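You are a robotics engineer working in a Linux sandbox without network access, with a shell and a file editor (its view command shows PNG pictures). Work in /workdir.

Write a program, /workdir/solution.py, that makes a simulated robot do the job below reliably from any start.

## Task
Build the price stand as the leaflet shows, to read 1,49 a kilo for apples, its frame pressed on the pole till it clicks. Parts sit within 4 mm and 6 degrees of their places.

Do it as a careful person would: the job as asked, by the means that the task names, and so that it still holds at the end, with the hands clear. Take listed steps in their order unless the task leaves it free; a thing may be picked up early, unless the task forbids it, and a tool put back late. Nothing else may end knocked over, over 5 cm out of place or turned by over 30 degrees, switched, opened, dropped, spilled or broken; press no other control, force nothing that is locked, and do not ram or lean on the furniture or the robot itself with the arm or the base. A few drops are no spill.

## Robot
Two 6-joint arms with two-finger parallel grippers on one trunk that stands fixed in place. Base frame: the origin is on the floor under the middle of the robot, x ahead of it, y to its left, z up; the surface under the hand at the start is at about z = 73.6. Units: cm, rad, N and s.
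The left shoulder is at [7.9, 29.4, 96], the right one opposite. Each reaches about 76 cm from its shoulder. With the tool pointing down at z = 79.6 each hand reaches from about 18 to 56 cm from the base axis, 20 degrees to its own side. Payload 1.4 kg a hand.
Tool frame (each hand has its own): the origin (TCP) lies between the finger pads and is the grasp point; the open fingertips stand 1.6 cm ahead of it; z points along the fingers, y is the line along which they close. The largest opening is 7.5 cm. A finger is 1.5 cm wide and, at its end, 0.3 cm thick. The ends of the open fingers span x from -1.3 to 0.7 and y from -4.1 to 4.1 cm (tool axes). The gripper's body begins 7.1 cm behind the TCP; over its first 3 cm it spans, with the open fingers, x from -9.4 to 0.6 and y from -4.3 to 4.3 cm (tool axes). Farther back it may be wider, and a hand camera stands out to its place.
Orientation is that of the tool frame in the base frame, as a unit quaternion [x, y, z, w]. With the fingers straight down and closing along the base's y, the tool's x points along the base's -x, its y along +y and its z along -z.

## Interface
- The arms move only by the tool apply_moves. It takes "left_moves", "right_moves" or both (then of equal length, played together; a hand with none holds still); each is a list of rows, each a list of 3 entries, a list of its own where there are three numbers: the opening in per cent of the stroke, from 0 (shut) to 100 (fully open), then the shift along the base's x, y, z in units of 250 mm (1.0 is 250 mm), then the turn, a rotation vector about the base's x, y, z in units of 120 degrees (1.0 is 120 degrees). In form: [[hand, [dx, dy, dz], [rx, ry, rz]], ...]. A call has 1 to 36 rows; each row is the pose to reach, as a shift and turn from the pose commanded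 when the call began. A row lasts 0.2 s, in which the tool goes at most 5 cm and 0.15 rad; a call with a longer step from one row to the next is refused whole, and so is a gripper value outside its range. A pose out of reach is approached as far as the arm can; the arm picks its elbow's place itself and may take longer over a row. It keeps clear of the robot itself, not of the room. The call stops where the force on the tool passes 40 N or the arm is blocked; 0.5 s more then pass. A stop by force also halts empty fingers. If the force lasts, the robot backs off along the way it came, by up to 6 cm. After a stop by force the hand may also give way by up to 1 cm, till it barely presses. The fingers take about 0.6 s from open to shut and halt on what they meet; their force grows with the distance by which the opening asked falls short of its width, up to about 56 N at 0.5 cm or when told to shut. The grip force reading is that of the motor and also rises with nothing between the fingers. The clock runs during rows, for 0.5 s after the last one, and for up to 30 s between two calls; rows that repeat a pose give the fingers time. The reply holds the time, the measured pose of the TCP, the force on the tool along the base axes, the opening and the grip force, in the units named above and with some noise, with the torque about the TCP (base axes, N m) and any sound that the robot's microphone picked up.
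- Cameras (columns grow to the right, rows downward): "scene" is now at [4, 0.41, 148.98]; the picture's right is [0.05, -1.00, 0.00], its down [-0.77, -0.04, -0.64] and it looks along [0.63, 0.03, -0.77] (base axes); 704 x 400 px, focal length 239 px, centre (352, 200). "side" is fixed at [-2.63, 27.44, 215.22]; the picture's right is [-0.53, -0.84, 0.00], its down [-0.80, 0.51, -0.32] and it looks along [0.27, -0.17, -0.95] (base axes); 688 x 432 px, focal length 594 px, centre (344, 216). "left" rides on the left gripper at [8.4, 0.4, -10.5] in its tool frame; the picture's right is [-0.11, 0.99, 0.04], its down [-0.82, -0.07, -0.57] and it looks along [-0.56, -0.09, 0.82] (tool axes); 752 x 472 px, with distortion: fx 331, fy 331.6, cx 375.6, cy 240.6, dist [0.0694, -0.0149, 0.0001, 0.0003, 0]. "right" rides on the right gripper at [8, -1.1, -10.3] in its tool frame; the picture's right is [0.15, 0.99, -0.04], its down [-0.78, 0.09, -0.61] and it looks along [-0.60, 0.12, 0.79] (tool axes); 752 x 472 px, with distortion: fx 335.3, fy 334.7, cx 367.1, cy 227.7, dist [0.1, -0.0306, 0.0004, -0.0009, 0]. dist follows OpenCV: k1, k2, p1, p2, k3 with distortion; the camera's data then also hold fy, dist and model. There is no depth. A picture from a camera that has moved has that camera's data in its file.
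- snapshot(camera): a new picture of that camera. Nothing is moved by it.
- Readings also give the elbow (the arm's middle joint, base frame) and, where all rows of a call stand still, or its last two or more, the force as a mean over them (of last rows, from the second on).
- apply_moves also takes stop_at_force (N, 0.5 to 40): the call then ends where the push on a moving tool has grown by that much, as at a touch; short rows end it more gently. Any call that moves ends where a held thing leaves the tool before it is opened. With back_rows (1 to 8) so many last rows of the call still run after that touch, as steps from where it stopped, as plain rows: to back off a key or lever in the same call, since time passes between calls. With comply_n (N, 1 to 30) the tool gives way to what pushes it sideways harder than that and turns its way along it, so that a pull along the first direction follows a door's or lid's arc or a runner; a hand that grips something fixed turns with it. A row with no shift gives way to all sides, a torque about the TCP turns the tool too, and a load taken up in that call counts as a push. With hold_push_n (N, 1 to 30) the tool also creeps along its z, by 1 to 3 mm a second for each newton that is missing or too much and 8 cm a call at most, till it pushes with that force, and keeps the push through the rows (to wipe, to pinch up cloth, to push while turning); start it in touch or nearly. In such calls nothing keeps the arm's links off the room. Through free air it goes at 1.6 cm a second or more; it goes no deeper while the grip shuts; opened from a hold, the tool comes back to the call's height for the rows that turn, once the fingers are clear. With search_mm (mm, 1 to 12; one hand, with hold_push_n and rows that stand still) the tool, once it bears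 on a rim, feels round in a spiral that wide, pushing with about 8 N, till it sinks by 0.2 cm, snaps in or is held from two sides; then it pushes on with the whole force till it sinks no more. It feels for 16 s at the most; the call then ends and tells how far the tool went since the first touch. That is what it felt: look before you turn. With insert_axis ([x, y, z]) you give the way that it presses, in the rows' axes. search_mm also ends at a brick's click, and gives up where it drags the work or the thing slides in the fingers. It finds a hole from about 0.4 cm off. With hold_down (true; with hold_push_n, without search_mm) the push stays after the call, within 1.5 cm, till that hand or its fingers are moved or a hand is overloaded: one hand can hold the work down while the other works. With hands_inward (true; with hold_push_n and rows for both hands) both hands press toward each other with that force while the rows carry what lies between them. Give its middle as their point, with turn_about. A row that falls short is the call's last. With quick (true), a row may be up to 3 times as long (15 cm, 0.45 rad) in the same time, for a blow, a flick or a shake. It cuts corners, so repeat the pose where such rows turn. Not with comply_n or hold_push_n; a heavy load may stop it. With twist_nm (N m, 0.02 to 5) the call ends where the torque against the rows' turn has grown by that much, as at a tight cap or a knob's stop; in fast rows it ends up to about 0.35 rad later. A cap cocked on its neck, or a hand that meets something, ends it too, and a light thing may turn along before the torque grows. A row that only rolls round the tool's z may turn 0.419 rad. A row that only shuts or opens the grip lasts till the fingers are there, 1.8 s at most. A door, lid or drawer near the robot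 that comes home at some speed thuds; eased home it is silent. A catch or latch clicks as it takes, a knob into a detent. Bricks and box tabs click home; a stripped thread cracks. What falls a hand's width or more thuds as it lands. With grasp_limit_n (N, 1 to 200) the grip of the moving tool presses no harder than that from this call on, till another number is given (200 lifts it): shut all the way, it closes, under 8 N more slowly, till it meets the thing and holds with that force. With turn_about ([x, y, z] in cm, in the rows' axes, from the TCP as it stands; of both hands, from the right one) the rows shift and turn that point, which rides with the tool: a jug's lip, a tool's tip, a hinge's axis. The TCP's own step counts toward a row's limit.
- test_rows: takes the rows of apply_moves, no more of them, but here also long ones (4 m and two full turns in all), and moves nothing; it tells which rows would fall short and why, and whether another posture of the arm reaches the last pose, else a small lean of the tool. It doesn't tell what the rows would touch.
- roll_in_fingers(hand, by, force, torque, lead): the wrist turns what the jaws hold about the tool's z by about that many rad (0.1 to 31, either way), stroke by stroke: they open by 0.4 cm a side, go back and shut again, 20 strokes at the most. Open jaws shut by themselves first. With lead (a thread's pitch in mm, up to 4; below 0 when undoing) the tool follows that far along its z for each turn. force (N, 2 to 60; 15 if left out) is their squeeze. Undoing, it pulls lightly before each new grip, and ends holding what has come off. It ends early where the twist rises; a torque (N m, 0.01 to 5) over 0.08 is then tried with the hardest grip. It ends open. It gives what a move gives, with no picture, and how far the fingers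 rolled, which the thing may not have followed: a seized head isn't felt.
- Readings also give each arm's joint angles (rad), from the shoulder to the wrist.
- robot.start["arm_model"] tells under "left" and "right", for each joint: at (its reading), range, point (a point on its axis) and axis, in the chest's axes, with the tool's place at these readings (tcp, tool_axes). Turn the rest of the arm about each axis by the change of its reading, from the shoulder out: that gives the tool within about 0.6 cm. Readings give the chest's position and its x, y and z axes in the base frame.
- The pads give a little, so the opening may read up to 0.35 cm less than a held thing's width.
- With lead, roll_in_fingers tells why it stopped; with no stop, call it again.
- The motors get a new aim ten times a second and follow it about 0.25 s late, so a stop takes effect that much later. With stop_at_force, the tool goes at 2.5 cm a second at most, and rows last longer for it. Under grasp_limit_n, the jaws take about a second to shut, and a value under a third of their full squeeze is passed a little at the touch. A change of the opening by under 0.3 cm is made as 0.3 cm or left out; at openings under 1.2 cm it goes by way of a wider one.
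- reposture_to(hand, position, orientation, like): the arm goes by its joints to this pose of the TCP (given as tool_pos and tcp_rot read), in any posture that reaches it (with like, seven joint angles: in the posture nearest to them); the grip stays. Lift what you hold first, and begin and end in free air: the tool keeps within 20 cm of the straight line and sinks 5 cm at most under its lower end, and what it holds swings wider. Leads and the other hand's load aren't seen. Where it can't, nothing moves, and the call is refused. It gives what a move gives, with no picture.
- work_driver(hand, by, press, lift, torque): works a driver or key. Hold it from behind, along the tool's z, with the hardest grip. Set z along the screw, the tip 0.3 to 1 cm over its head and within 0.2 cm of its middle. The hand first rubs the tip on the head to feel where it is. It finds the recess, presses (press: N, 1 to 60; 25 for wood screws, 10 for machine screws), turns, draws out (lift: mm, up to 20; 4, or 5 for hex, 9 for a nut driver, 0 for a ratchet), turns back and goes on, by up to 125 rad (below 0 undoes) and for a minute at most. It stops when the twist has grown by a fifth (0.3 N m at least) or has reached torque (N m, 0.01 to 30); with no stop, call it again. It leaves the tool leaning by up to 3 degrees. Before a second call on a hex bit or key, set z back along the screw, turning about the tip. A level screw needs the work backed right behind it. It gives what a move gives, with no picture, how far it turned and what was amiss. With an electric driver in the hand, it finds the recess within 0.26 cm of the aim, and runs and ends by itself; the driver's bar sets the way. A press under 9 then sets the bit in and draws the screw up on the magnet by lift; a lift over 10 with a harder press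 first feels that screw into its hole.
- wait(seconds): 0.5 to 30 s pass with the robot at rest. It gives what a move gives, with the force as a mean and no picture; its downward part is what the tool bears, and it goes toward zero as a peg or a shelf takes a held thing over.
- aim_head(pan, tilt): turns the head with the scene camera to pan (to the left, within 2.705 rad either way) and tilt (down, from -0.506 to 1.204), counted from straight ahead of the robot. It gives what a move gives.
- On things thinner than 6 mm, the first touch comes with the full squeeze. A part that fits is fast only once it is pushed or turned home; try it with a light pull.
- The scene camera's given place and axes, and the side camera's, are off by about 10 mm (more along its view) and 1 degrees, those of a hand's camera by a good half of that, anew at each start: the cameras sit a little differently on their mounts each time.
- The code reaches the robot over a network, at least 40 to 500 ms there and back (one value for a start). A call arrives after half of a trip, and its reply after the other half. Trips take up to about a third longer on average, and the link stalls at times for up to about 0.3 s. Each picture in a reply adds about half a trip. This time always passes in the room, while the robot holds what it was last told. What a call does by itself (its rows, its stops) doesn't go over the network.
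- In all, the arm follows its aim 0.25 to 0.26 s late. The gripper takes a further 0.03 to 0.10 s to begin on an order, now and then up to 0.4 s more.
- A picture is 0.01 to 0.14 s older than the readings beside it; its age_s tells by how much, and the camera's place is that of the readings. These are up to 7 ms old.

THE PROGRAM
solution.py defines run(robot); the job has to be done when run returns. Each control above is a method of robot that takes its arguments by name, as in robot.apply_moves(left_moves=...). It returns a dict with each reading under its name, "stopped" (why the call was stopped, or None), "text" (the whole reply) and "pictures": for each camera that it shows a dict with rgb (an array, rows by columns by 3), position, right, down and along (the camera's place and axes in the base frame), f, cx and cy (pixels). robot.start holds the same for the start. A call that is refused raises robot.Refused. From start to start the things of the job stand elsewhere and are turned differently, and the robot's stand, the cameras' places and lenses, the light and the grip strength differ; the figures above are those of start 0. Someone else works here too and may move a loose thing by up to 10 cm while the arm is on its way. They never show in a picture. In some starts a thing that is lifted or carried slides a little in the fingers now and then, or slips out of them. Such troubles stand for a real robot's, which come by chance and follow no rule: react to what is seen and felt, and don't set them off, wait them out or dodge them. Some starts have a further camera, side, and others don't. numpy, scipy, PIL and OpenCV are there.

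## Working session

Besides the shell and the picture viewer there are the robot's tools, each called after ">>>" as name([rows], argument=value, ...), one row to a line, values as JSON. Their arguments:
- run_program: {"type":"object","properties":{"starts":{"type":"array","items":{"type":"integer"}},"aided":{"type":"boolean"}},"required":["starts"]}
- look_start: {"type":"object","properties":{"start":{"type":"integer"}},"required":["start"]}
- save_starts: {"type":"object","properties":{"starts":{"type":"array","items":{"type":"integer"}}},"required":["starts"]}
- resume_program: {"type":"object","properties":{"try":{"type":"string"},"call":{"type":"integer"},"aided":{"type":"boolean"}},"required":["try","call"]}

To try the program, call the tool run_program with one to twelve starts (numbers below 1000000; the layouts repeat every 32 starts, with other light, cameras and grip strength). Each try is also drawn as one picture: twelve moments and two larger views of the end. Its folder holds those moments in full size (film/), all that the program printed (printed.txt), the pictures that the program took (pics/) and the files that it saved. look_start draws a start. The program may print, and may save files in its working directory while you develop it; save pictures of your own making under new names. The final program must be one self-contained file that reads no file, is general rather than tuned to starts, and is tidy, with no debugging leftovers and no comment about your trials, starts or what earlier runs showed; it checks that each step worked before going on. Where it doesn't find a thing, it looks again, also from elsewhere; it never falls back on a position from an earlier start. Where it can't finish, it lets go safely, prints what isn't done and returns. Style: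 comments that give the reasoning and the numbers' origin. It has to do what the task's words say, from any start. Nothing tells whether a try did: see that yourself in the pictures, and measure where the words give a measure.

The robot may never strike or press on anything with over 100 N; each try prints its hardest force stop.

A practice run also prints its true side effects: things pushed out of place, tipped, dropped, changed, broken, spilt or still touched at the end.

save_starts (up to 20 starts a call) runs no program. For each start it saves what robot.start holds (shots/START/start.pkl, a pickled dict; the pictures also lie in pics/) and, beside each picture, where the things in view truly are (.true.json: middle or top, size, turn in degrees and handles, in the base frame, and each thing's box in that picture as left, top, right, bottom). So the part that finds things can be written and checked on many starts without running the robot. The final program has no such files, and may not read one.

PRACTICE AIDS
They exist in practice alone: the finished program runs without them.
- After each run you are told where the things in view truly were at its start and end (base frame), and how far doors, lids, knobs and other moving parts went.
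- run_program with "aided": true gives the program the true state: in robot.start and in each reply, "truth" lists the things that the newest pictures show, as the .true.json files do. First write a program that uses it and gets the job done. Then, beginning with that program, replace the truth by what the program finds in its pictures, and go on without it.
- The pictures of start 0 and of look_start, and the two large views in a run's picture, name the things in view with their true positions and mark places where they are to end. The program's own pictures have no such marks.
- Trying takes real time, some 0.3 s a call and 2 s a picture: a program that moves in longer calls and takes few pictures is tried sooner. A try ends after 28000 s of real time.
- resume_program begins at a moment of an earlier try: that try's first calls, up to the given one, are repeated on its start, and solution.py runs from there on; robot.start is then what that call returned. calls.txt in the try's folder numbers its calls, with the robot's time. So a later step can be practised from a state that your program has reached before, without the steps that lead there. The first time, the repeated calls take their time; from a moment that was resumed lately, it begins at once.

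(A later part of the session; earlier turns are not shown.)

```bash
cd /workdir; cat src/g_hands.py
```

```text
# ------------------------------------------------------------------ grasping

@functools.cache
class Grasps:
    """All the ways to hold a kind of part, as arrays: the tool's pose in the
    part's axes, a lean that the part is given first, the width between the pads,
    the opening to come with, the side to come from in the tool's axes, whether the
    fingertips go down to the ground, and a cost."""

    def __init__(self, world, kind):
        # The wide card can turn between the pads. So it is held near its middle and
        # with the middle of the pads, which is 0.5 cm beside the TCP.
        rows, card = [], kind == "card"

        def add(points, axes, pitches, width, cost, depth=0.0, leans=(np.eye(4),), spare=2.6, plumb=False, low=False):
            for point, roll, pitch in itertools.product(points, (0, np.pi), rad(pitches)):
                tool = world.at(*point) @ axes @ rz(roll) @ ry(pitch) @ shift(0.5 * card, 0, -depth)
                for lean in leans:
                    opening = min(width * world.scale + spare + 2 * norm(apply(lean, point) - point), STROKE)
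                    rows.append((tool, lean, width * world.scale, opening, apply(ry(-pitch * plumb), -UP), low,
                                 cost + pitch ** 2 + 0.1 * abs(point[0]) * card))

        across, behind, before = rz(np.pi / 2) @ DOWN, rx(np.pi / 2) @ rz(np.pi / 2), rx(-np.pi / 2) @ rz(np.pi / 2)
        if kind == "foot":
            for axes in (DOWN, across):
                add([(0, 0, 2.3)], axes, range(-50, 51, 10), 2.594, 0, depth=0.6)
        if kind == "pole":
            for axes in (DOWN, across):
                add([(0, 0, 5.8)], axes, range(-90, 91, 15), 1.4, 0, leans=rz(rad(range(-12, 13, 6))))
                # If it stands free close to the card, with the hand tilted away from that.
                add([(0, 0, 6)], axes, range(-60, 61, 10), 1.4, 1.5, depth=0.7, spare=1.5,
                    leans=[turn(tilt * axes[:3, 0] + yaw * UP, 6 * UP) for tilt, yaw in zip(*grid(*[rad([-14, 0, 14])] * 2))])
            for axes in QUARTERS @ behind:      # with the very tips, if it lies
                add([(0, 0, 1.5), (0, 0, 4.5), (0, 0, 6)], axes, range(-45, 46, 15), 1.4, 5, depth=1, spare=1.8, low=True)
        if kind == "frame":
            # By its faces over the socket, to mount it; across its height or by
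            # the socket, to lift it off the table.
            add([(0, -0.07, 5.3)], DOWN, range(-20, 21, 10), 2.02, 0)
            for y, cost in ((1.0, 1), (1.4, 2)):
                add([(x, y, 4.7) for x in (-7, -5.5, 5.5, 7)], rx(np.pi / 2), range(-50, 51, 10), 5.4, cost, spare=1.7)
            add([(0, 0.1, 0.9)], behind, range(-60, 61, 10), 2.18, 4, depth=1.1, plumb=True)
            add([(0, 0.45, 0.7), (0, 0.4, 0.2)], behind, range(-54, 55, 3), 2.18, 5, depth=1.1, plumb=True,
                leans=ry(rad([-12, 0, 12])))
            add([(0, -0.2, 0.8)], before, range(-60, 61, 10), 2.18, 4, depth=1.1, plumb=True)
        if kind == "tile":
            add([(0, 0, 5.0)], DOWN, range(-40, 41, 10), 0.4, 0, depth=0.6, leans=rx(rad([-6, 0, 6])))
            add([(0, 0, 5.0)], across, range(-50, 51, 10), 4.0, 4, depth=0.8, spare=1.8)
            # If it has fallen: by its faces from the side, or flat by its edges.
            add([(0, 0, 1.5)], DOWN, (-110, -90, -70, 70, 90, 110), 0.4, 4, depth=1.5)
            for axes in (behind, before):
                add([(0, 0, 1.5), (0, 0, 2.7)], axes, range(-30, 31, 10), 4.0, 6, depth=1.5, spare=1.4, low=True)
                add([(x, 0, 2.9) for x in (-1.2, 0, 1.2)], axes @ rz(np.pi / 2), range(-30, 31, 10), 5.8, 7,
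                    depth=1.5, spare=1.4, low=True)
        if card:
            # By its top or a side; and by its bottom, on its way from one hand to the other and back.
            tilts = rx(rad(range(-8, 9, 4)))
            add([(x, 0, 10.5) for x in (-7.5, -4, 0, 4, 7.5)], DOWN, range(-90, 91, 15), 0.4, 0, leans=tilts)
            add([(-7.5, 0, 8), (7.5, 0, 8)], DOWN, (-90, -75, -60, 60, 75, 90), 0.4, 1, leans=tilts)
            add([(x, 0, 1.5) for x in (-6, 0, 6)], np.eye(4), range(-60, 61, 30), 0.4, 1)
            # If it stands square to an outstretched arm, it is turned a little together with its board.
            tilts, yaws = grid(rad([-6, 0, 6]), rad([-15, -8, 8, 15]))
            add([(0, 0, 10.5)], DOWN, (-60, -45, 45, 60), 0.4, 0.5, leans=rz(yaws) @ rx(tilts), spare=4.5)
        self.tool, self.lean, self.width, self.opening, self.away, self.low, self.cost = map(np.array, zip(*rows))
        self.cost = self.cost + 20 * apart(self.lean, np.eye(4))[1]
        self.lift = LIFT[kind] + 2.5 * self.low
        self.play = 1.3 * card      # two hands on the card see it edge-on, and so not how far apart they are

    def back(self, distance=6):
        """The shifts to where the tool waits; at 6 cm its fingertips are 3 cm or
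        more from the part."""
        return pose(p=distance * self.away)

    def lifts(self, part):
        """The ways up for a part at that pose: along itself, if it stands in a holder."""
        return self.lift[:, None] * (UP if lying(part) else (part @ self.lean)[:, :3, 2])


# How far a part is lifted to get clear, and how far above its seat it may be let go.
LIFT = {"foot": 4, "pole": 3.5, "frame": 3, "tile": 4, "card": 5.5}
DROP = {"foot": 0, "pole": 0, "frame": 0, "tile": 2, "card": 0}
HOVER = shift(0, 0, 2.5)    # a part before its way in: more than the readings may be off
BACK = shift(0, 0, -5)      # the tool after it has let go
# How well the open hand has to sit: along the pads it matters little.
SNUG = vec(0.3, 0.1, 0.2, 0.02, 0.04, 0.02)
WEIGHT = {"foot": 10.5, "frame": 1.6, "card": 1.0}     # N, as the arms feel it; the rest weighs next to nothing
HANDOVER = 4                # cost of changing hands
MEETING = (26, -14, 94), (48, 14, 110)      # corners of the space in which that is done


def burden(arm, name, part):
    """The cost of a part's leverage on the shoulder, which gives out at about 7 N m."""
    return 0.07 * max(WEIGHT.get(name, 0) * norm((part[:3, 3] - SHOULDER[arm.side])[:2]) - 600, 0)


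class Hands(Survey):
    """Picking parts up and passing them from hand to hand."""

    def pick_costs(self, arm, name, grasps):
        """The cost of taking a part with each grasp. Open or shut, the fingers may
        meet nothing else, save that the tips of a low grasp touch the ground."""
        part, giver = self.place(name), self.holder(name)
        tools = part @ grasps.lean @ grasps.tool
        ways = [tools, tools @ grasps.back(3), tools @ grasps.back()] + [pose(p=grasps.lifts(part)) @ tools] * (not giver)
        strains = [self.strain(arm, shift(0, 0, 0.8 * grasps.low) @ way, grasps.opening, alone=not giver) for way in ways]
        fingers = np.hstack([arm.hand(tools, width)[:, 7:] for width in (grasps.opening, grasps.width)])
        fingers[..., 2] = np.maximum(fingers[..., 2].T, fingers[..., 2].min(1) + 0.8 * grasps.low).T
        free = self.world.room(fingers, without=[name]) > 0
        if giver:
            free &= self.leeway(giver, inv(giver.in_hand), giver.width, grasps) > 0.2
        risk = 60 * self.askew(name, part @ grasps.lean) + burden(arm, name, part)
        for other in filter(self.world.wobbly, set(self.world.poses) - {name}):
            gap = self.world.room(np.hstack([arm.hand(way, grasps.opening) for way in ways]), only=[other])
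            risk += 3 * np.maximum(2.5 - gap, 0) ** 2
        return np.where(free, grasps.cost + np.max(strains, axis=0) + risk, np.inf)

    def askew(self, name, poses):
        """How far these poses of a part are from safe ones. Held askew in its holder,
        it would wedge and take the plate up with it: a flat part at a tilt of about 7
        degrees, the pole at a turn of 11."""
        world = self.world
        if lying(world.poses[name]) or world.wobbly(name) or self.holder(name):
            return 0
        if name == "pole":
            return np.maximum(np.min([apart(M, poses)[1] for M in world.poses["board"] @ QUARTERS], axis=0) - rad(5), 0)
        return np.maximum(np.arcsin(norm(poses[:, :2, 2], axis=1)) - rad(6.5), 0)

    def put_costs(self, arm, name, tools, widths, goals):
        """The cost of putting a part down with each grasp, for each goal. A tile is
        only firm enough for that when held from its top."""
        before, costs = self.place(name), []
        saved, arm.held, arm.other.held = (arm.held, arm.other.held), None, None
        for goal in goals:
            self.world.move(name, goal @ self.world.at(0, 0, DROP[kind_of(name)]))
            low, high = self.world.poses[name] @ tools, goal @ HOVER @ JOINTS[name].poses(self.world.scale)[0] @ tools
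            costs.append(np.max([self.strain(arm, way, widths + 1.4) for way in (high, low, low @ BACK)], axis=0))
            # The way in needs slack too, for its overshoots and for the readings' errors.
            costs[-1] += 3 * np.clip(1.5 - np.minimum(arm.joints(high)[1], arm.joints(low)[1]), 0, 2) ** 2
            costs[-1] += burden(arm, name, goal)
            if name == "frame":
                # The push that clicks aims 5 cm lower and 3 cm nearer, and the robot refuses an aim in its own body.
                costs[-1] -= 3 * np.minimum(self.world.room(arm.hand(shift(-3, 0, -5) @ low, widths), self.world.poses), 0)
        arm.held, arm.other.held = saved
        self.world.move(name, before)
        return np.where((kind_of(name) == "tile") & (tools[:, 2, 2] > -0.57), np.inf, costs)

    def leeway(self, giver, grasp, width, grasps):
        """The gap between a hand that holds a part and the other one, for each of
        the latter's grasps: as that comes, as both hold, and as the first lets go."""
        j, gaps = np.flatnonzero(grasps.lean.trace(0, 1, 2) == 4), []       # a held part can't be given a lean
        for ours, theirs in ((width, grasps.opening), (width, grasps.width), (min(width + 2.5, STROKE), grasps.width)):
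            a, b = giver.hand(grasp, ours), giver.other.hand(grasps.tool[j], theirs[j])
            gaps += [gap_between(a, b) - grasps.play, gap_between(a[:7], b[:, :7]) - 3.5]
        return np.bincount(j, np.min(gaps, axis=0), len(grasps.tool))

    def onward_costs(self, name, grasps, goals, relays=0):
        """For each arm and grasp, the cost of getting the part to a goal, if it may
        change hands so many more times."""
        costs = {arm: self.put_costs(arm, name, grasps.tool, grasps.width, goals).min(0) for arm in self.arms}
        for _ in range(relays):
            for taker, theirs in [(arm, costs[arm] + grasps.cost + 2 * HANDOVER) for arm in self.arms]:
                for j in np.argsort(theirs)[:40]:
                    apart_enough = self.leeway(taker, grasps.tool[j], grasps.width[j], grasps) > 0.7
                    costs[taker.other] = np.minimum(costs[taker.other], np.where(apart_enough, theirs[j], np.inf))
        return costs

    def meeting(self, giver, name, grasp, width, grasps, costs):
        """Joint angles at which the giver can hold a part out, in the air between
        the arms, so that the other hand gets it by a grasp of low cost. Poses are
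        drawn at random, and then ever more closely round the best ones."""
        taker, load, gap = giver.other, self.world.balls(name, inv(grasp)), self.leeway(giver, grasp, width, grasps)
        costs = np.where(gap > 0.5, costs + grasps.cost, np.inf)
        if np.isinf(costs.min()):
            return None
        j = self.rng.choice(np.flatnonzero(costs < costs.min() + 5), 3000)
        turns, spots = Rotation.from_quat(self.rng.normal(size=(3000, 4))), self.rng.uniform(*MEETING, (3000, 3))
        for spread in (0.3, 0.2, 0.1, 0):
            parts = pose(turns.as_matrix(), spots)
            takes = parts @ grasps.tool[j]
            (q, _, theirs, waiting), slacks = zip(giver.joints(parts @ grasp), giver.joints(parts @ grasp @ BACK),
                                                  taker.joints(takes), taker.joints(takes @ grasps.back()[j]))
            a, b = giver.balls(q, 6, load[::4]), taker.balls(theirs, STROKE)[:, :16]
            ease = np.min([np.min(slacks, axis=0) - 2, 3 * gap[j], 3 * arm_gap(a[:, :16], b) - 1], axis=0)
            best = np.argsort(-ease)[:200]
            rooms = [self.room(arm, angles[best], STROKE, [name], True) for arm, angles in ((giver, q), (taker, theirs), (taker, waiting))]
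            rooms += [self.world.room(a[best], [name]) - 1, arm_gap(a[best], taker.balls(waiting[best], STROKE)[:, :16]) + 1]
            ease = np.minimum(ease[best], 3 * np.min(rooms, axis=0) - 4.5)
            best = best[np.argsort(costs[j[best]] + 8 / np.maximum(ease, 0.1) - 99 * np.minimum(ease, 0))[:30]]
            j, noise = np.repeat(j[best], 20), self.rng.normal(0, spread, (2, 600, 3))
            turns = Rotation.from_rotvec(noise[0]) * turns[np.repeat(best, 20)]
            spots = np.clip(spots[np.repeat(best, 20)] + 15 * noise[1], *MEETING)
        return q[best[0]] if ease.max() > 0 else None

    def plan(self, name, grasps, goals, relays=0, tries=80):
        """The best way to take a part as (cost, arm, number of the grasp), or None."""
        puts = self.onward_costs(name, grasps, goals)
        onward = self.onward_costs(name, grasps, goals, relays) if relays else puts
        giver, options, passes = self.holder(name), [], []
        for arm in self.arms:
            if arm is not giver:
                picks, theirs = self.pick_costs(arm, name, grasps), onward[arm.other]
                picks += 0.2 * norm(arm.joints(self.place(name) @ grasps.tool @ grasps.back())[0] - arm.q, axis=1)
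                options += [(cost, arm, i, None) for i, cost in enumerate(picks + (onward if giver else puts)[arm])]
                if not giver:
                    passes += [(cost, arm, i, theirs) for i, cost in enumerate(picks + HANDOVER + theirs.min())]
        direct = min(options, key=FIRST)
        for cost, arm, i, theirs in sorted(passes, key=FIRST)[:120]:
            if cost < direct[0]:    # but this hand may be in the way of the other one's best grasp
                free = self.leeway(arm, grasps.tool[i], grasps.width[i], grasps) > 0.5
                options.append((cost + np.min(theirs[free], initial=np.inf) - theirs.min(), arm, i, theirs))
        for cost, arm, i, theirs in sorted(options, key=FIRST)[:tries] + [direct]:
            if np.isinf(cost):
                break
            if theirs is None or self.meeting(arm, name, grasps.tool[i], grasps.width[i], grasps, theirs) is not None:
                return cost, arm, i
        return None

    def fetch(self, name, goals):
        """Gets a part into a hand that can put it at one of the goals."""
        grasps = Grasps(self.world, kind_of(name))

        def choose():
            for relays, self.daring in itertools.product(range(3), (0, 0.5, 1)):
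                plan = self.plan(name, grasps, goals, relays)
                if plan:
                    return plan[1:]
            raise Trouble(f"no hand can reach the {name}")

        arm = self.holder(name) or self.take(name, grasps, choose)
        for passes in range(3):
            holds = np.array([inv(arm.in_hand)] + [arm.grasp] * bool(passes))
            if np.isfinite(self.put_costs(arm, name, holds, vec(arm.width), goals).min()):
                break
            for relays in range(3):
                theirs = self.onward_costs(name, grasps, goals, relays)[arm.other]
                q = self.meeting(arm, name, inv(arm.in_hand), arm.width, grasps, theirs)
                if q is not None:
                    break
            else:
                raise Trouble(f"the {name} can't change hands")
            self.park(arm.other)
            self.go(arm, q)
            self.size_up(arm)
            arm = self.take(name, grasps, choose)
        self.park(arm.other)
        return arm

    def size_up(self, arm):
        """Looks how a part sits in its hand. The hand that holds the card sees
        only an edge of it, so the other one looks at its face."""
        name, part = arm.held, self.place(arm.held)
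        if name != "card":
            self.look([arm], [name], [name])
        elif self.face(arm.other, self.world.balls(name, part)[::4, :3], lambda u: min(abs(u @ part[:3, 1]), 0.8), (24, 30, 36), [name]):
            self.look([arm, arm.other], [name], [name])

    def take(self, name, grasps, choose):
        """Grasps a part by sight and gets it clear of what held it. The grasp is
        chosen anew after the first look, which shows what the arm can truly reach."""
        marks, giver = self.world.company(name), self.holder(name)
        if marks == [name] and not giver and name not in WEIGHT:    # too small to show alone where the camera is
            marks += [n for plate in PLATES for n in self.world.family(plate)]
        for _ in range(4):
            arm, i = choose()
            grasp, eyes = grasps.lean[i] @ grasps.tool[i], [arm, giver] if giver else [arm]
            arm.opening, far, near = grasps.opening[i], grasp @ grasps.back()[i], grasp @ grasps.back(3.5)[i]
            distance, angle = apart(arm.tool, self.place(name) @ far)
            if distance < 3 and angle < 0.25 and arm.doubt < 0.25:
                break
            if not giver:
                self.park(arm.other)
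            self.reach(arm, self.place(name) @ far)
            self.look(eyes, marks, [name])
        arm.line(self.place(name) @ far, self.place(name) @ near)
        self.look(eyes, marks, [name])
        arm.settle(self.place(name) @ near, 2 * SNUG)
        low = grasps.low[i] and not giver       # then the hand is aimed from 1 cm over the ground
        arm.line(shift(0, 0, low) @ self.place(name) @ grasp, step=0.7)
        self.look(eyes, marks, [name])
        arm.settle(shift(0, 0, low) @ self.place(name) @ grasp, SNUG)
        part, way_up = self.place(name) @ grasps.lean[i], grasps.lifts(self.place(name))[i]
        if low:
            arm.trace([self.place(name) @ grasp], 0.3)
            arm.press(3)
        arm.grip(0)
        if not max(grasps.width[i] - 0.55, 0.03) < arm.width < grasps.width[i] + 0.35:
            arm.grip(grasps.opening[i])
            raise Trouble(f"the fingers didn't close on the {name} as they should")
        if name == "card" and "board" in marks:
            self.world.move("board", self.world.level(part @ inv(self.place(name)) @ self.place("board")))
        arm.held, arm.grasp, arm.in_hand = name, grasps.tool[i], inv(arm.tool) @ part
        arm.in_hand, arm.heard, arm.firm, arm.setbacks = arm.squared(), "", arm.width, 0
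        self.world.rests[name], arm.load = (arm.side, GRIPPED, None), WEIGHT.get(name, 0) * self.world.scale ** 3
        if giver:
            self.release(giver, 2.5)
            self.sees([arm], [name], [name])
        else:
            self.lift(arm, marks, way_up)
        return arm

    def lift(self, arm, marks, way):
        """Lifts a grasped part. If it doesn't come up alone, it is set down again.
        A plate's weight holds the soft arm back by 1.3 to 2 cm, its own friction
        seldom by over 0.8."""
        name, before, ground = arm.held, arm.tool, self.lowest(arm.held)
        others = [n for n in marks if n != name]
        arm.trace([shift(*way) @ before], 0.6)
        short = way[2] - (arm.tool - before)[2, 3]
        share = self.sees([arm], [name] + others, [name]) or len(others) and self.sees([arm], others)
        if short > 1.5 or share < (SURE if short > 0.8 else FOUND):
            arm.trace([before], 0.6)
            self.world.settle(name, self.place(name))
            self.release(arm, 2)
            raise Trouble(f"the {name} didn't come up as it should")
        slid = ground + way[2] - self.lowest(name)
        if slid > 0.7:
            arm.line(shift(*min(slid, 3) * unit(way)) @ arm.tool, step=0.6)
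        if kind_of(name) == "tile" and lying(self.place(name)):     # only now is its top plain to see
            self.figure({arm.side: arm.view}, arm.side, name)
            change = inv(arm.tool @ arm.in_hand) @ self.world.poses[name]
            arm.in_hand, arm.grasp = arm.in_hand @ change, inv(change) @ arm.grasp

    def release(self, arm, by):
        """Opens the fingers by so much and draws the hand back."""
        arm.load = 0
        arm.grip(0)     # takes the strain off the joints first, or the hand would jump
        arm.held = None
        arm.grip(arm.width + by)
        arm.line(arm.tool @ BACK, step=0.8)
```

```bash
cd /workdir; cat src/h_job.py
```

```text
# ------------------------------------------------------------------- the job

SEATED = (0.03, 0.03, 0.03, 0.02, 0.02, 0.025)
ENTERED = (0.04, 0.04, 0.6, 0.02, 0.02, 0.025)
ROUND = np.array([(1, 0, 0), (0, 1, 0), (-1, 0, 0), (0, -1, 0), (1, 0, 0), (0, 0, 0)])


class Job(Hands):
    """The leaflet's steps."""

    def seats(self, name):
        """A part's seats on its parent. The pole and the foot are square, so only
        the frame decides which way the stand faces."""
        seats = self.world.at(*JOINTS[name].seat) @ QUARTERS
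        if name == "frame":
            return seats[[np.argmin(apart(self.world.poses["pole"] @ seats, self.station)[1])]]
        return seats if name == "pole" else seats[:1]

    def effort(self, station):
        """The cost of the whole job with the stand at a station, by a dry run."""
        world, total, self.station = self.world, 0, station
        saved = dict(world.poses), dict(world.rests)
        world.poses["foot"] = station
        for name, joint in list(JOINTS.items())[1:]:
            goals = world.poses[joint.parent] @ self.seats(name)
            total += (self.plan(name, Grasps(world, kind_of(name)), goals, tries=6) or [30])[0]
            world.poses[name], world.rests[name] = goals[0], (joint.parent, SEATED, None)
        world.poses, world.rests = saved
        return total

    def rough_effort(self, stations):
        """The same for many stations at once, by the arms' reach alone."""
        world, total, seats = self.world, 0, {"table": stations[:, None, None]}

        def least(arm, costs):
            """Over some of the cheaper grasps, and the four ways round of a square part."""
            i = self.rng.permutation(np.flatnonzero(costs <= costs.min() + 5))[:48 // len(turns)]
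            slack = np.min([arm.joints(seats[name] @ turns @ M @ grasps.tool[i])[1] for M in ways], axis=0)
            return np.min(costs[i] + np.where(slack > 0, 2 / (0.5 + abs(slack)), np.inf), axis=(1, 2))

        for name, joint in JOINTS.items():
            seats[name], grasps = seats[joint.parent] @ world.at(*joint.seat), Grasps(world, kind_of(name))
            turns = rz(np.arange(4 if name in ("foot", "pole") else 1)[:, None] * np.pi / 2)
            ways, costs = (np.eye(4), HOVER @ joint.poses(world.scale)[0]), []
            for arm in self.arms:
                picks = self.pick_costs(arm, name, grasps)
                costs += [least(arm, picks), picks.min() + HANDOVER + least(arm.other, 3 * grasps.cost)]
            total += np.min(costs, axis=0).clip(0, 30)
        return total

    def choose_station(self):
        """Where to build: a free spot, well on the table, that the parts get to
        with little strain and few changes of hands. Near the middle, the idle hand
        can look on best."""
        world, others = self.world, [n for n in self.world.poses if n != "foot"]
        x, y, yaw = grid(range(28, 51, 2), range(-36, 37, 2), rad(range(-145, 0, 20)))
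        stations = shift(x, y, world.table) @ rz(yaw)
        foot, frame = placed(stations, world.balls("foot")), placed(stations, world.balls("frame", shift(0, 0, 5))[::3])
        room = world.room(np.hstack([foot, frame]), only=others)
        jut = np.maximum(0.5 - self.inland(foot), 0)
        free, cost = (room > 1.5) & (jut < 2.5), np.full(len(x), np.inf)
        extra = 0.12 * np.hypot(x - 33, y) + abs(yaw + rad(45)) + 5 / np.maximum(room, 1) + 3 * jut
        if free.any():
            cost[free] = extra[free] + self.rough_effort(stations[free])
        tried = [(self.effort(M) + 1, 1, M) for M in world.poses["foot"] @ QUARTERS
                 if -2.2 < yaw_of(M) < 0 and not self.holder("foot")]
        while len(tried) < 10 and np.isfinite(cost.min()):
            i = np.argmin(cost)
            tried.append((self.effort(stations[i]) + extra[i], extra[i], stations[i]))
            # What the rough count has missed at this station, it will have at similar ones.
            distance = np.hypot(x - x[i], y - y[i]) / 15 + 2 * abs(yaw - yaw[i])
            cost += np.where(distance < 0.3, np.inf, np.clip(tried[-1][0] + 2 - cost[i], 0, 8) * np.exp(-distance ** 2))
        if not tried:
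            raise Trouble("there is no room for the stand")
        # The heavy foot comes down a centimetre or two beside its aim. A good station bears that.
        tried = [(np.mean([self.effort(shift(*1.3 * side) @ M) for side in ROUND[:4]]) + extra, M)
                 for _, extra, M in sorted(tried, key=FIRST)[:3]]
        self.station = min(tried, key=FIRST)[1]

    def place_foot(self):
        world = self.world
        self.choose_station()
        goals = self.station @ QUARTERS
        distance, angle = apart(goals, self.place("foot"))
        if not self.holder("foot") and np.any((distance < 1) & (angle < 0.1)):
            return
        arm = self.fetch("foot", goals)
        goal = goals[np.argmin(self.put_costs(arm, "foot", inv(arm.in_hand)[None], vec(arm.width), goals))]
        self.reach(arm, shift(0, 0, LIFT["foot"]) @ goal @ inv(arm.in_hand))
        self.look([arm], ["foot"], ["foot"])
        arm.trace([shift(0, 0, z) @ world.level(self.place("foot")) @ inv(arm.in_hand) for z in (1.5, -0.8)], 0.5)
        world.move("foot", world.level(self.place("foot")))
        world.rests["foot"] = ("table", ON_TABLE, None)
        self.release(arm, 3)
        self.look([arm], ["foot"], ["foot"])

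    def onlookers(self, arm, name, seat):
        """The hands that watch a part go in. The working hand's own camera sees a
        flat part edge-on and can mistake one wall for the next, so the other one
        looks on obliquely, best from the front."""
        def merit(direction):
            x, y, z = direction @ seat[:3, :3]
            return -abs(abs(y) - 0.6) - abs(z - 0.5) - 0.15 * y

        half, _, height = self.world.shape(name).hi.max(0)
        points = apply(seat @ self.world.at(0, 0, JOINTS[name].depth), np.transpose(grid([-half, 0, half], [0], [-4, 1, height])))
        watching = self.face(arm.other, points, merit, (23, 28, 33, 38), self.world.company("foot") + [name],
                             busy=arm.joints(seat @ inv(arm.in_hand))[0])
        return [arm, arm.other] if watching else [arm]

    def insert(self, name):
        world, joint = self.world, JOINTS[name]
        seats = self.seats(name)
        arm = self.fetch(name, world.poses[joint.parent] @ seats)
        seat = seats[np.argmin(self.put_costs(arm, name, inv(arm.in_hand)[None], vec(arm.width), world.poses[joint.parent] @ seats))]
        marks, way, peg = world.company("foot") + [name], joint.poses(world.scale), joint.way is SPIRAL
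        home = 0.5 if kind_of(name) == "tile" else -0.4     # a tile drops its last bit: the fingers don't fit into its pocket

        def tool(M):
            return world.poses[joint.parent] @ seat @ M @ inv(arm.in_hand)

        def offset():
            return (inv(world.poses[joint.parent] @ seat) @ self.place(name))[:3, 3]

        def watch():
            before = arm.in_hand
            self.look(eyes, marks, [name, joint.parent])
            if apart(before, arm.in_hand)[1] > 0.2:     # too much for the way as it was planned
                raise Trouble(f"the {name} has turned in the fingers")
            self.note("off", twist(inv(world.poses[joint.parent] @ seat) @ self.place(name)))

        def down():
            return "snap" in arm.heard or offset()[2] < home + 1.4

        def enter(way, limit):
            """One try to get the part into its opening and down. Beside its opening
            it would be 0.7 cm off or more; the cameras may err by `limit`."""
            watch()
            arm.line(tool(way[0]), step=0.5)
            watch()
            arm.settle(tool(way[0]), vec(0.12, 0.12, 0.35, 0.025, 0.025, 0.015), arm.in_hand)
            against = shift(*-0.25 * peg * arm.skid())
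            arm.trace([tool(way[1]), *against @ tool(way[2:-1]), tool(way[-1])], 0.2)
            if "snap" in arm.heard:
                return True
            watch()
            x, y, z = offset()
            self.note("try", len(eyes), np.round([x, y, z - joint.depth * world.scale], 2))
            if abs(x) > limit + 0.15 or abs(y) > limit or z > joint.depth * world.scale - 0.45:
                return False
            arm.trace([tool(shift(0, 0, max(z, home))), tool(shift(0, 0, home))], 0.3)
            if not down():      # askew, it wedges; rocking by 3 degrees frees it
                self.note("try", "rock")
                arm.trace([tool(turn(0.05 * side * [peg, 1, 0], joint.depth * UP) @ shift(0, 0, home)) for side in ROUND], 0.3)
            return down()

        self.reach(arm, tool(HOVER @ way[0]))
        self.note("mark", name)
        eyes, bias = self.onlookers(arm, name, world.poses[joint.parent] @ seat), np.zeros(3)
        for limit in (0.33, 0.4, 0.45, 0.5):
            if enter(shift(*bias) @ way, limit):
                break
            bias -= 0.25 * peg * offset() * [1, 1, 0]       # or it would miss the same way again
            arm.trace([shift(0, 0, way[0][2, 3] + 1 - offset()[2]) @ arm.tool], 0.4)
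        else:
            raise Trouble(f"the {name} doesn't go in")
        for force in (12, 17, 22, 27, 32) if name == "frame" else ():
            if "snap" not in arm.heard:
                arm.press(force)
                self.note("try", force)
        if name == "frame" and "snap" not in arm.heard:
            raise Trouble("the frame doesn't click")
        world.move(name, self.place(name))
        world.rests[name] = (joint.parent, ENTERED, seat)
        self.release(arm, 1.2)
        self.verify(eyes, [name])

    def verify(self, eyes, names):
        """Looks whether parts that were let go sit on their seats."""
        world = self.world
        for name in names:
            parent, _, seat = world.rests[name]
            world.move(name, world.poses[parent] @ seat)
            # The click vouches for the frame's height.
            world.rests[name] = (parent, SEATED if name == "frame" else ENTERED, seat)
        self.look(eyes, world.company("foot"), names)
        for name in names:
            parent, _, seat = world.rests[name]
            height = (inv(world.poses[parent] @ seat) @ world.poses[name])[2, 3]
            self.note("height", height)
            if height > 0.35:
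                raise Trouble(f"the {name} sits {height:.1f} cm too high")
            world.rests[name] = (parent, SEATED, seat)

    def inspect(self, names):
        """With the hands clear, looks at the stand from its front. Gives those of
        the parts that are not on their seats or don't read as they should, the
        latter with their reading."""
        world, amiss = self.world, {}
        points = apply(world.poses["foot"] @ rz(yaw_of(self.station) - yaw_of(world.poses["foot"])),
                       np.transpose(grid([-9, 0, 9], [0], [5, 14, 23])))
        front = unit(apply(world.poses["frame"] if world.rests["frame"][0] == "pole" else self.station, [0, -90, 40]) - points.mean(0))
        arm = next((arm for arm in self.arms[::-1] if self.face(arm, points, lambda u: 3 * u @ front, (26, 31, 36), world.company("foot"))), None)
        if arm is None:
            raise Trouble("no hand gets to look at the stand")
        for name in names:
            label = None
            try:
                self.verify([arm], [name])
                label = kind_of(name) in ("tile", "card") and self.figure({arm.side: arm.view}, arm.side, name)
                if label and label not in name + " apples":
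                    raise Trouble(f"the {name} reads as \"{label}\"")
            except Trouble as trouble:
                print("Check:", trouble)
                amiss[name] = label
        return amiss

    def withdraw(self):
        """Takes both arms away from the things, an empty hand along its fingers
        and a full one upward, and notes where a part has left its hand."""
        def feel(arm):
            if arm.held:
                arm.send([arm.aim])     # the fingers go on shutting
                if arm.width < 0.6 * arm.firm - 0.02:
                    self.world.settle(arm.held, self.world.level(self.place(arm.held)))
                    arm.held, arm.load = None, 0

        def clear(arm):
            if self.room(arm, arm.q) < 2:
                arm.trace([shift(0, 0, 5) @ arm.tool if arm.held else arm.tool @ BACK], 0.6)

        def rest(arm):
            self.park(arm)
            arm.opening = 0 if arm.held else STROKE     # shut, the fingers hide more from the camera

        for arm in self.arms:
            feel(arm)
        # Twice, since one arm may be in the other's way.
        for arm, move in itertools.product(2 * sorted(self.arms, key=lambda arm: bool(arm.held)), (clear, rest)):
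            try:
                move(arm)
            except Trouble:
                feel(arm)

    def recover(self, name):
        """After a trouble: stands back and sees where things are now. Tells whether
        the part is in its place after all."""
        self.withdraw()
        arm = self.holder(name)
        if arm and name != "card":      # that one would fall flat, and can't be picked up then
            arm.setbacks += 1
            if arm.setbacks > 2:        # most likely it isn't held as it should be
                self.put_down(arm)
        views = self.overview()
        for plate in PLATES:
            if not self.holder(plate):
                self.seek(views, "scene", plate, 14) or self.seek(views, "scene", plate, *ANYWHERE)
        if self.holder(name) or name in ("foot", "check"):
            return False
        amiss = {name: None} if self.world.rests[name][2] is None else self.inspect([name])
        if amiss and amiss[name] != "back":
            self.seek(views, "scene", name, 25)
            self.find(name, self.world.middle(name))
        return not amiss

    def put_down(self, arm):
        """Leaves what a hand holds on a free spot of the table, as low as it can."""
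        world, name = self.world, arm.held
        x, y, yaw, pitch = grid(range(30, 56, 4), range(-44, 45, 4), rad(range(0, 360, 45)), rad([-45, 0, 45]))
        tools = shift(x, y, 0) @ rz(yaw) @ DOWN @ ry(pitch)
        tools = tools[self.inland(placed(tools, world.balls(name, arm.in_hand))) > 10]      # it may topple and roll
        heights = placed(tools, world.balls(name, arm.in_hand))[..., 2]
        tools[:, 2, 3] = world.table + 4 - np.minimum(heights.min(1), -2)
        q, slack = arm.joints(tools)
        i = np.argmax(np.minimum(np.minimum(self.room(arm, q), slack), 2.5) - 0.1 * np.ptp(heights, axis=1))
        self.go(arm, q[i])
        arm.trace([shift(0, 0, -4) @ tools[i]], 0.5)
        world.settle(name, self.place(name))
        self.release(arm, 3)
        self.park(arm)

    def step(self, name, attempt):
        """Does one step. Gives the steps that turn out to need doing again."""
        self.daring = 0.5 * min(attempt, 2)
        if name == "survey":
            self.withdraw()
            self.survey(attempt)
        elif attempt and self.recover(name):
            pass
        elif name == "foot":
            self.place_foot()
        elif name == "check":
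            self.withdraw()
            amiss = list(self.inspect(list(JOINTS)[3:]))
            return amiss + ["check"] * bool(amiss)
        else:
            self.insert(name)
        return []

    def build(self):
        steps, attempts = ["survey", *JOINTS, "check"], collections.Counter()
        while steps and attempts[steps[0]] < 9:
            name = steps[0]
            self.note("=====", name)
            try:
                steps = self.step(name, attempts[name]) + steps[1:]
            except (Trouble, self.robot.Refused) as trouble:
                print(f"Trouble with the {name}: {trouble}")
            attempts[name] += 1
        print("Not done: " + ", ".join(steps) if steps else "The price stand is built.")
        for arm in self.arms:
            with contextlib.suppress(Trouble, self.robot.Refused):
                self.withdraw()
                if arm.held:
                    self.put_down(arm)


def run(robot):
    Job(robot).build()
```

```bash
cd /workdir; cat src/e_rig.py
```

```text
# ------------------------------------------------------- moving and looking
# How loosely a thing rests: standard deviations of three shifts and three turns.

ON_TABLE = (0.4, 0.4, 0.03, 0.003, 0.003, 0.03)
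STANDING = (0.15, 0.15, 0.02, 0.04, 0.02, 0.04)
LYING = (0.4, 0.4, 0.4, 0.05, 0.05, 0.05)
# Between the pads, in the tool's axes: a part can only slide and turn along them.
GRIPPED = (0.3, 0.04, 0.3, 0.012, 0.06, 0.012)
HEAD_READING = vec(1, 1, 1.5, 0.02, 0.02, 0.02)
TABLE = 73.9    # the nominal height; the robot may stand 1 cm higher or lower
# Shares of matching edge points. A right fit gives 0.6 to 0.9, clutter about 0.2,
# and a fit that has slipped by one edge up to 0.45.
SURE, FOUND = 0.62, 0.48
# The finger's outline that faces the hand camera: x, thickness behind the pad, z.
FINGER_LINE = np.array([[0.92, 1.99, -5.08], [0.76, 0.62, -1.4], [0.55, 0.26, 1.53], [0.55, 0, 1.53],
                        [-0.53, 0, 1.57], [-1.8, 0, 0.15], [-4.14, 0, -3.5]])
HAND_CORNERS = np.transpose(grid([-9.4, 0.8], [-6.2, 6.2], [-10, -6.6]))
# Swung outward, the arms hide nothing of the table from the head.
PARKED = {"left": vec(0.85, 0, 1.6, 1.2, 0, 0), "right": vec(-0.85, 0, 1.6, 1.2, 0, 0)}


class Rig:
    """Both arms, the cameras and what they have found out about the things."""

    def __init__(self, robot):
        self.robot = robot
        self.left, self.right = self.arms = Arm(robot, "left"), Arm(robot, "right")
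        self.left.other, self.right.other = self.right, self.left
        self.rng = np.random.default_rng(0)
        self.world = World(1.0, TABLE)
        self.daring = 0     # how much of the spare in the arms' balls is given up
        self.head, self.head_error = None, np.eye(4)    # its camera as read, and the true one in those axes
        self.brink = vec(19, 0)     # the table's near edge; till it is seen, just before the robot's platform

    def inland(self, points):
        """How far a set of points stays on the table, from its near edge."""
        return (points[..., 0] - self.brink[0] - self.brink[1] * points[..., 1]).min(-1)

    def holder(self, name):
        return next((arm for arm in self.arms if arm.held == name), None)

    def place(self, name):
        """A thing's pose; a held one goes with its hand."""
        for arm in self.arms:
            if arm.held:
                self.world.move(arm.held, arm.tool @ arm.in_hand)
        return self.world.poses.get(name)

    def lowest(self, name):
        return placed(self.place(name), self.world.balls(name))[:, 2].min()

    def room(self, arm, q, width=None, without=(), alone=False):
        """The least gap round the arm at these joint angles, with what it holds
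        or else with an empty hand of that width. `alone` leaves the other arm out."""
        self.place(None)
        if width is None:
            # A heavy part sways and sags, so it gets a millimetre more for each newton.
            load = self.world.balls(arm.held, arm.in_hand) + [0, 0, 0, 0.15 * arm.load] if arm.held else ()
            balls, without = arm.balls(q, max(arm.width, arm.opening), load), (arm.held, *without)
        else:
            balls = arm.balls(q, width)
        balls[..., :14, 3] -= self.daring
        gap = self.world.room(balls, without)
        for upper_arm in (balls[..., :2, :], placed(shift(*SHOULDER[arm.side]), SHOULDER_BALL)):
            gap = np.minimum(gap, gap_between(upper_arm, balls[..., 9:, :]) + 1)
        if not alone:
            other = arm.other
            gap = np.minimum(gap, arm_gap(balls, other.balls(other.q, other.width)))
        return gap

    def strain(self, arm, tools, widths, alone=True):
        """The cost of each tool pose: it grows as slack and room run out."""
        q, slack = arm.joints(tools)
        cost, near = np.full(slack.shape, np.inf), slack > -0.3 * self.daring
        if near.any():
            room = self.room(arm, q[near], np.broadcast_to(widths, slack.shape)[near], alone=alone)
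            cost[near] = np.where(room > 0.1, 2 / (0.5 + slack[near]) + 0.4 / np.maximum(room, 0.1), np.inf)
        return cost

    def go(self, arm, goal):
        """Takes an arm to these joint angles on a free way."""
        route = find_route(arm.q, goal, lambda q: self.room(arm, q), self.rng)
        if route is None:
            raise Trouble(f"no free way for the {arm.side} arm")
        arm.travel(route)

    def reach(self, arm, tool):
        """Takes a tool to a pose on a free way."""
        goal, slack = arm.joints(tool)
        if slack < -0.8:
            raise Trouble(f"the {arm.side} hand can't reach that far")
        self.go(arm, goal)

    def park(self, arm):
        if np.abs(arm.q - PARKED[arm.side]).max() > 0.2:
            self.go(arm, PARKED[arm.side])

    def hiders(self, arm, own):
        """The arm's parts as (shape, pose, margin), for its own camera or another."""
        fingers = [Solid(piece * [1, s, 1]) for piece in finger_corners(arm.width) for s in (1, -1)]
        parts = [(finger, arm.tool, 0.07 if own else 0.25) for finger in fingers] + [(Solid(HAND_CORNERS), arm.tool, 0.2)]
        return parts if own else parts + [(Balls(arm.balls(arm.q, arm.width)[:16]), np.eye(4), 0.3)]

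    def face(self, arm, points, merit, distances, without=(), busy=None):
        """Takes the hand's camera to where it sees the points, if it can. `merit`
        rates the directions from the points to the camera. The other arm is left
        room to go on to the joint angles `busy`."""
        middle, other = np.mean(points, axis=0), arm.other
        azimuth, elevation, distance = grid(np.arange(24) * np.pi / 12, rad([8, 20, 32, 45, 60, 75]), distances)
        eyes = shift(*middle) @ rz(azimuth) @ ry(-elevation) @ shift(distance, 0, 0) @ ry(-np.pi / 2)
        # The fingers fill one half of the picture, so aim 17 degrees off its middle.
        tools = eyes[:, None] @ rz(np.arange(12) * np.pi / 6) @ rx(-0.29) @ inv(arm.mount)
        q, slack = arm.joints(tools)
        self.place(None)
        hiders, score = self.hiders(other, False), np.full(slack.shape, -np.inf)
        for i in np.flatnonzero(slack.max(1) > 1):
            eye = eyes[i, :3, 3]
            score[i] = merit(unit(eye - middle)) - 2 * self.world.hidden(eye, points, without, hiders).mean() - 0.01 * distance[i]
        x, y, z = np.moveaxis(apply(inv(tools @ arm.mount), points), -1, 0)
        score -= 2 * np.mean((abs(x) > z) | (y < -0.62 * z) | (y > 0.05 * z), axis=-1)    # out of the free half
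        score = np.where(slack > 1, score - 0.05 * norm(q - arm.q, axis=-1), -np.inf).ravel()
        q = q.reshape(-1, 6)[np.argsort(-score)[:np.isfinite(score).sum()]]
        q = q[arm_gap(arm.balls(q, arm.width), other.balls(other.q if busy is None else busy, STROKE)) > 3]
        for goal in q[self.room(arm, q) > 3][:12:2] if len(q) else ():
            route = find_route(arm.q, goal, lambda q: self.room(arm, q), self.rng)
            if route:
                arm.travel(route)
                return True
        return False

    def calibrate(self, arm):
        """The camera's given place in the hand is about 0.5 cm off. Its own
        fingers show the true one, which is what grasping needs. Of two pictures
        with different backgrounds, the one that matches better is taken."""
        line, results = FINGER_LINE + [0, arm.width / 2, 0], []
        mounts = arm.given_mount @ shift(*grid(*[np.arange(-1.8, 1.81, 0.12)] * 2, np.arange(-3.2, 3.21, 0.16)))
        for view in (View(self.robot.start["pictures"][arm.side]), arm.snapshot()):
            fit = Fit()
            fit.add_view("camera", view, arm.given_mount)
            fit.tie("base", "camera", (0.4, 0.4, 0.7, 0.01, 0.01, 0.01))
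            fit.add_body("fingers", Outline([line, line * [1, -1, 1]]), np.eye(4), on="base")
            likeliest = np.argsort(-fit.rate("fingers", arm.given_mount @ inv(mounts)))[:40:4]
            best_of(fit, [{"camera": M} for M in mounts[likeliest]], (8, 4, 2))
            results.append((fit.quality()[0], fit.poses["camera"]))
        quality, arm.mount = max(results, key=FIRST)
        self.note("calibrated", [r[0] for r in results], twist(inv(results[0][1]) @ results[1][1]))
        if quality < SURE:      # one finger alone gives 0.5
            raise Trouble(f"the {arm.side} camera doesn't show its fingers")

    def scene(self, names, views, without=(), margin=0.3):
        """A fit of the cameras and the named things, tied as they rest. The other
        things only hide."""
        world, fit = self.world, Fit()
        self.place(None)
        fit.views = views
        if "scene" in views:
            fit.poses["scene"] = self.head @ self.head_error
            fit.tie("base", "scene", HEAD_READING, self.head)
        for arm in self.arms:
            fit.poses[arm.side] = arm.camera
            fit.tie("base", arm.side, arm.doubt * READING, at=inv(arm.mount))
            for own, seen_by in ((True, arm), (False, arm.other)):
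                for shape, M, spare in self.hiders(arm, own):
                    fit.add_block(shape, M, spare, arm.side, [seen_by.side])
        for name, M in world.poses.items():
            if name in names:
                fit.add_body(name, world.shape(name), M)
            elif name not in without:
                fit.add_block(world.shape(name), M, margin)
        for name in names:
            parent, sigma, seat = world.rests[name]
            arm = next((arm for arm in self.arms if arm.side == parent), None)
            if arm:
                fit.tie(parent, name, GRIPPED, inv(arm.mount) @ arm.squared(), at=inv(arm.in_hand))
            elif parent in names:
                fit.tie(parent, name, sigma, seat)
            else:
                fit.tie("base", name, sigma, world.level(world.poses[name]) if sigma is ON_TABLE else None)
        return fit

    def locate(self, fit, arms, more):
        """Finds the hands' cameras one after the other, by the resting things in
        their own pictures. A held part is left out of the onlooker's picture till
        the end, where it tells that part's direction well but not its distance."""
        views, fit.views, bodies = fit.views, {}, dict(fit.bodies)
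        marks = [name for name in bodies if not self.holder(name)]
        for name in set(bodies) - set(marks):
            fit.add_body(name, self.world.shape(name), fit.poses[name], views=[self.holder(name).side])

        def moved(changes):
            return [{n: change @ fit.poses[n] for n in (v, arm.held) if n in fit.poses} for change in changes]

        for arm in sorted(arms, key=lambda arm: bool(arm.held)):
            v, doubt = arm.side, arm.doubt + more
            fit.views[v] = views[v]
            if marks:
                found = [fit.poses[v]] + search(fit, v, marks, doubt, self.rng, int(2 + 5 * doubt))
                best_of(fit, moved(found @ inv(fit.poses[v])), (7, 4, 3), marks, v)
        fit.bodies = bodies
        if arm.held in bodies and len(arms) == 2 and doubt > 0.5:
            middle, eye = apply(fit.poses[arm.held], self.world.shape(arm.held).middle), fit.poses[arm.other.side]
            changes = [eye @ inv(M) for M in search(fit, arm.other.side, [arm.held], doubt, self.rng, 1 if marks else 16)]
            changes += [shift(*spot - middle + depth * unit(spot - eye[:3, 3])) for depth in np.linspace(-1.8, 1.8, 7)
                        for spot in [middle] + [apply(change, middle) for change in changes[:1]]]
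            # Two hands on the card both see it edge-on, and then the readings are the better guide.
            best_of(fit, moved(changes), (6, 3), bodies, trust=0.012 if list(bodies) == ["card"] else 0.003)

    def fitted(self, views, names, focus, more):
        """One fit of the hands' pictures, and the share of its worst match."""
        fit = self.scene(names, views)
        self.locate(fit, [getattr(self, side) for side in views], more)
        fit.solve((5, 3, 2))
        for name in focus:
            best_of(fit, [{}] + [{name: M} for M in self.alternatives(fit, name, 3, 1 + more)], (3, 2), [name])
        # A part that shows few points, some of them faint, gets the benefit of the doubt,
        # and so does a held one where there is nothing to see at all.
        shares = [(share * count + 15 * SURE) / (count + 15) for share, count in map(fit.quality, focus) if count > 10]
        shares += [share for share, count in (fit.quality(view=v) for v in views) if count > 20]
        return float(min(shares, default=FOUND * any(map(self.holder, focus)))), fit

    def slips(self, arm, views, names):
        """The likeliest other poses of a part between the pads: slid by up to 3.6 cm,
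        and turned by up to 52 degrees. The card's only show to the onlooker, and a
        hand alone can only tell how far the pole has sunk."""
        if len(views) == 1:
            return arm.in_hand @ shift(0, 0, -np.linspace(0.8, 2.4, 5))
        fit, located = self.scene(names, views), self.fitted(views, [n for n in names if n != arm.held], (), 0.8)[1]
        fit.poses.update(located.poses)
        fit.views = {v: view for v, view in views.items() if (v, arm.held) != (arm.side, "card")}
        tool, found = fit.poses[arm.side] @ inv(arm.mount), []
        x, z, angles = grid(*[np.linspace(-3.6, 3.6, 49)] * 2, rad(range(-7, 8)))
        for angle in rad(range(-45, 46, 15)):
            fit.poses[arm.held], poses = tool @ ry(angle) @ arm.in_hand, shift(x, 0, z) @ ry(angle + angles) @ arm.in_hand
            rates = fit.rate(arm.held, tool @ poses)
            for _ in range(4):
                i = np.argmax(rates)
                found.append((rates[i], poses[i]))
                rates[np.hypot(x - x[i], z - z[i]) < 0.7] = 0
        return [M for _, M in sorted(found, key=FIRST, reverse=True)[:6]]

    def look(self, arms, names, focus=()):
        """Fits new pictures from these hands and learns from them where the
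        tools and the named things are. Those in focus may have slid a little.
        Each of them has to match, and so has each picture as a whole; if that
        isn't sure, the search is made again more widely. A held part that still
        matches badly, though in plain view, may have slipped between the pads. And from
        afar, the lying frame looked much the same with its socket on the other side."""
        views, results = {arm.side: arm.snapshot() for arm in arms}, []
        held, in_hand = arms[0].held, arms[0].in_hand
        for more in (0, 0.8):
            results.append(self.fitted(views, names, focus, more))
            if results[-1][0] > SURE:
                break
        plain = held in focus and (held == "pole" or held in ("frame", "card") and len(arms) == 2)
        if plain and all(fit.quality(held)[0] < SURE for _, fit in results):
            for arms[0].in_hand in self.slips(arms[0], views, names):
                share, fit = self.fitted(views, names, focus, 0.4)
                # An unlikely pose has to match better.
                results.append((min(share, fit.quality(held)[0] - (SURE - FOUND)), fit))
            arms[0].in_hand = in_hand
        if "frame" in focus and self.world.rests["frame"][1] is LYING and arms[0].doubt > 0.6:
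            before = self.world.poses["frame"]
            self.world.move("frame", before @ turn([0, np.pi, 0], 4.7 * self.world.scale * UP))
            share, fit = self.fitted(views, names, focus, 0.4)
            results.append((share - 0.05, fit))
            self.world.move("frame", before)
        share, fit = max(results, key=FIRST)
        self.last, self.shares = fit, [round(float(r[0]), 2) for r in results]
        if share < FOUND:
            raise Trouble(f"the {' and the '.join(focus or names)} can't be seen where expected")
        for arm in self.arms:
            arm.seen_at(fit.poses[arm.side], arm in arms and (len(arms) == 2 or names != [arm.held]))
            if arm.held in names:
                arm.in_hand = inv(arm.tool) @ fit.poses[arm.held]
        self.world.update({name: fit.poses[name] for name in names})
        return share

    def sees(self, arms, names, focus=()):
        """A look that tells how well it matched, and 0 if it didn't."""
        try:
            return self.look(arms, names, focus)
        except Trouble:
            return 0

    def alternatives(self, fit, name, count, spread=1):
        """Other likely poses of a thing within the play of its rest. Thin parts
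        have pairs of close edges, between which a local fit can slip."""
        _, _, _, weight = next(tie for tie in fit.ties if tie[1] == name)
        steps = self.rng.normal(size=(1500, 6)) * self.rng.uniform(0.3, 2.5 * spread, (1500, 1)) @ np.linalg.inv(weight).T
        poses = fit.poses[name] @ pose(Rotation.from_rotvec(steps[:, 3:]).as_matrix(), steps[:, :3])
        corners = self.world.balls(name)[:, :3]
        chosen = [fit.poses[name]]
        for M in poses[np.argsort(-fit.rate(name, poses))[:60]]:
            if len(chosen) <= count and norm(apply(np.array(chosen), corners) - apply(M, corners), axis=2).max(1).min() > 0.3:
                chosen.append(M)
        return chosen[1:]
```

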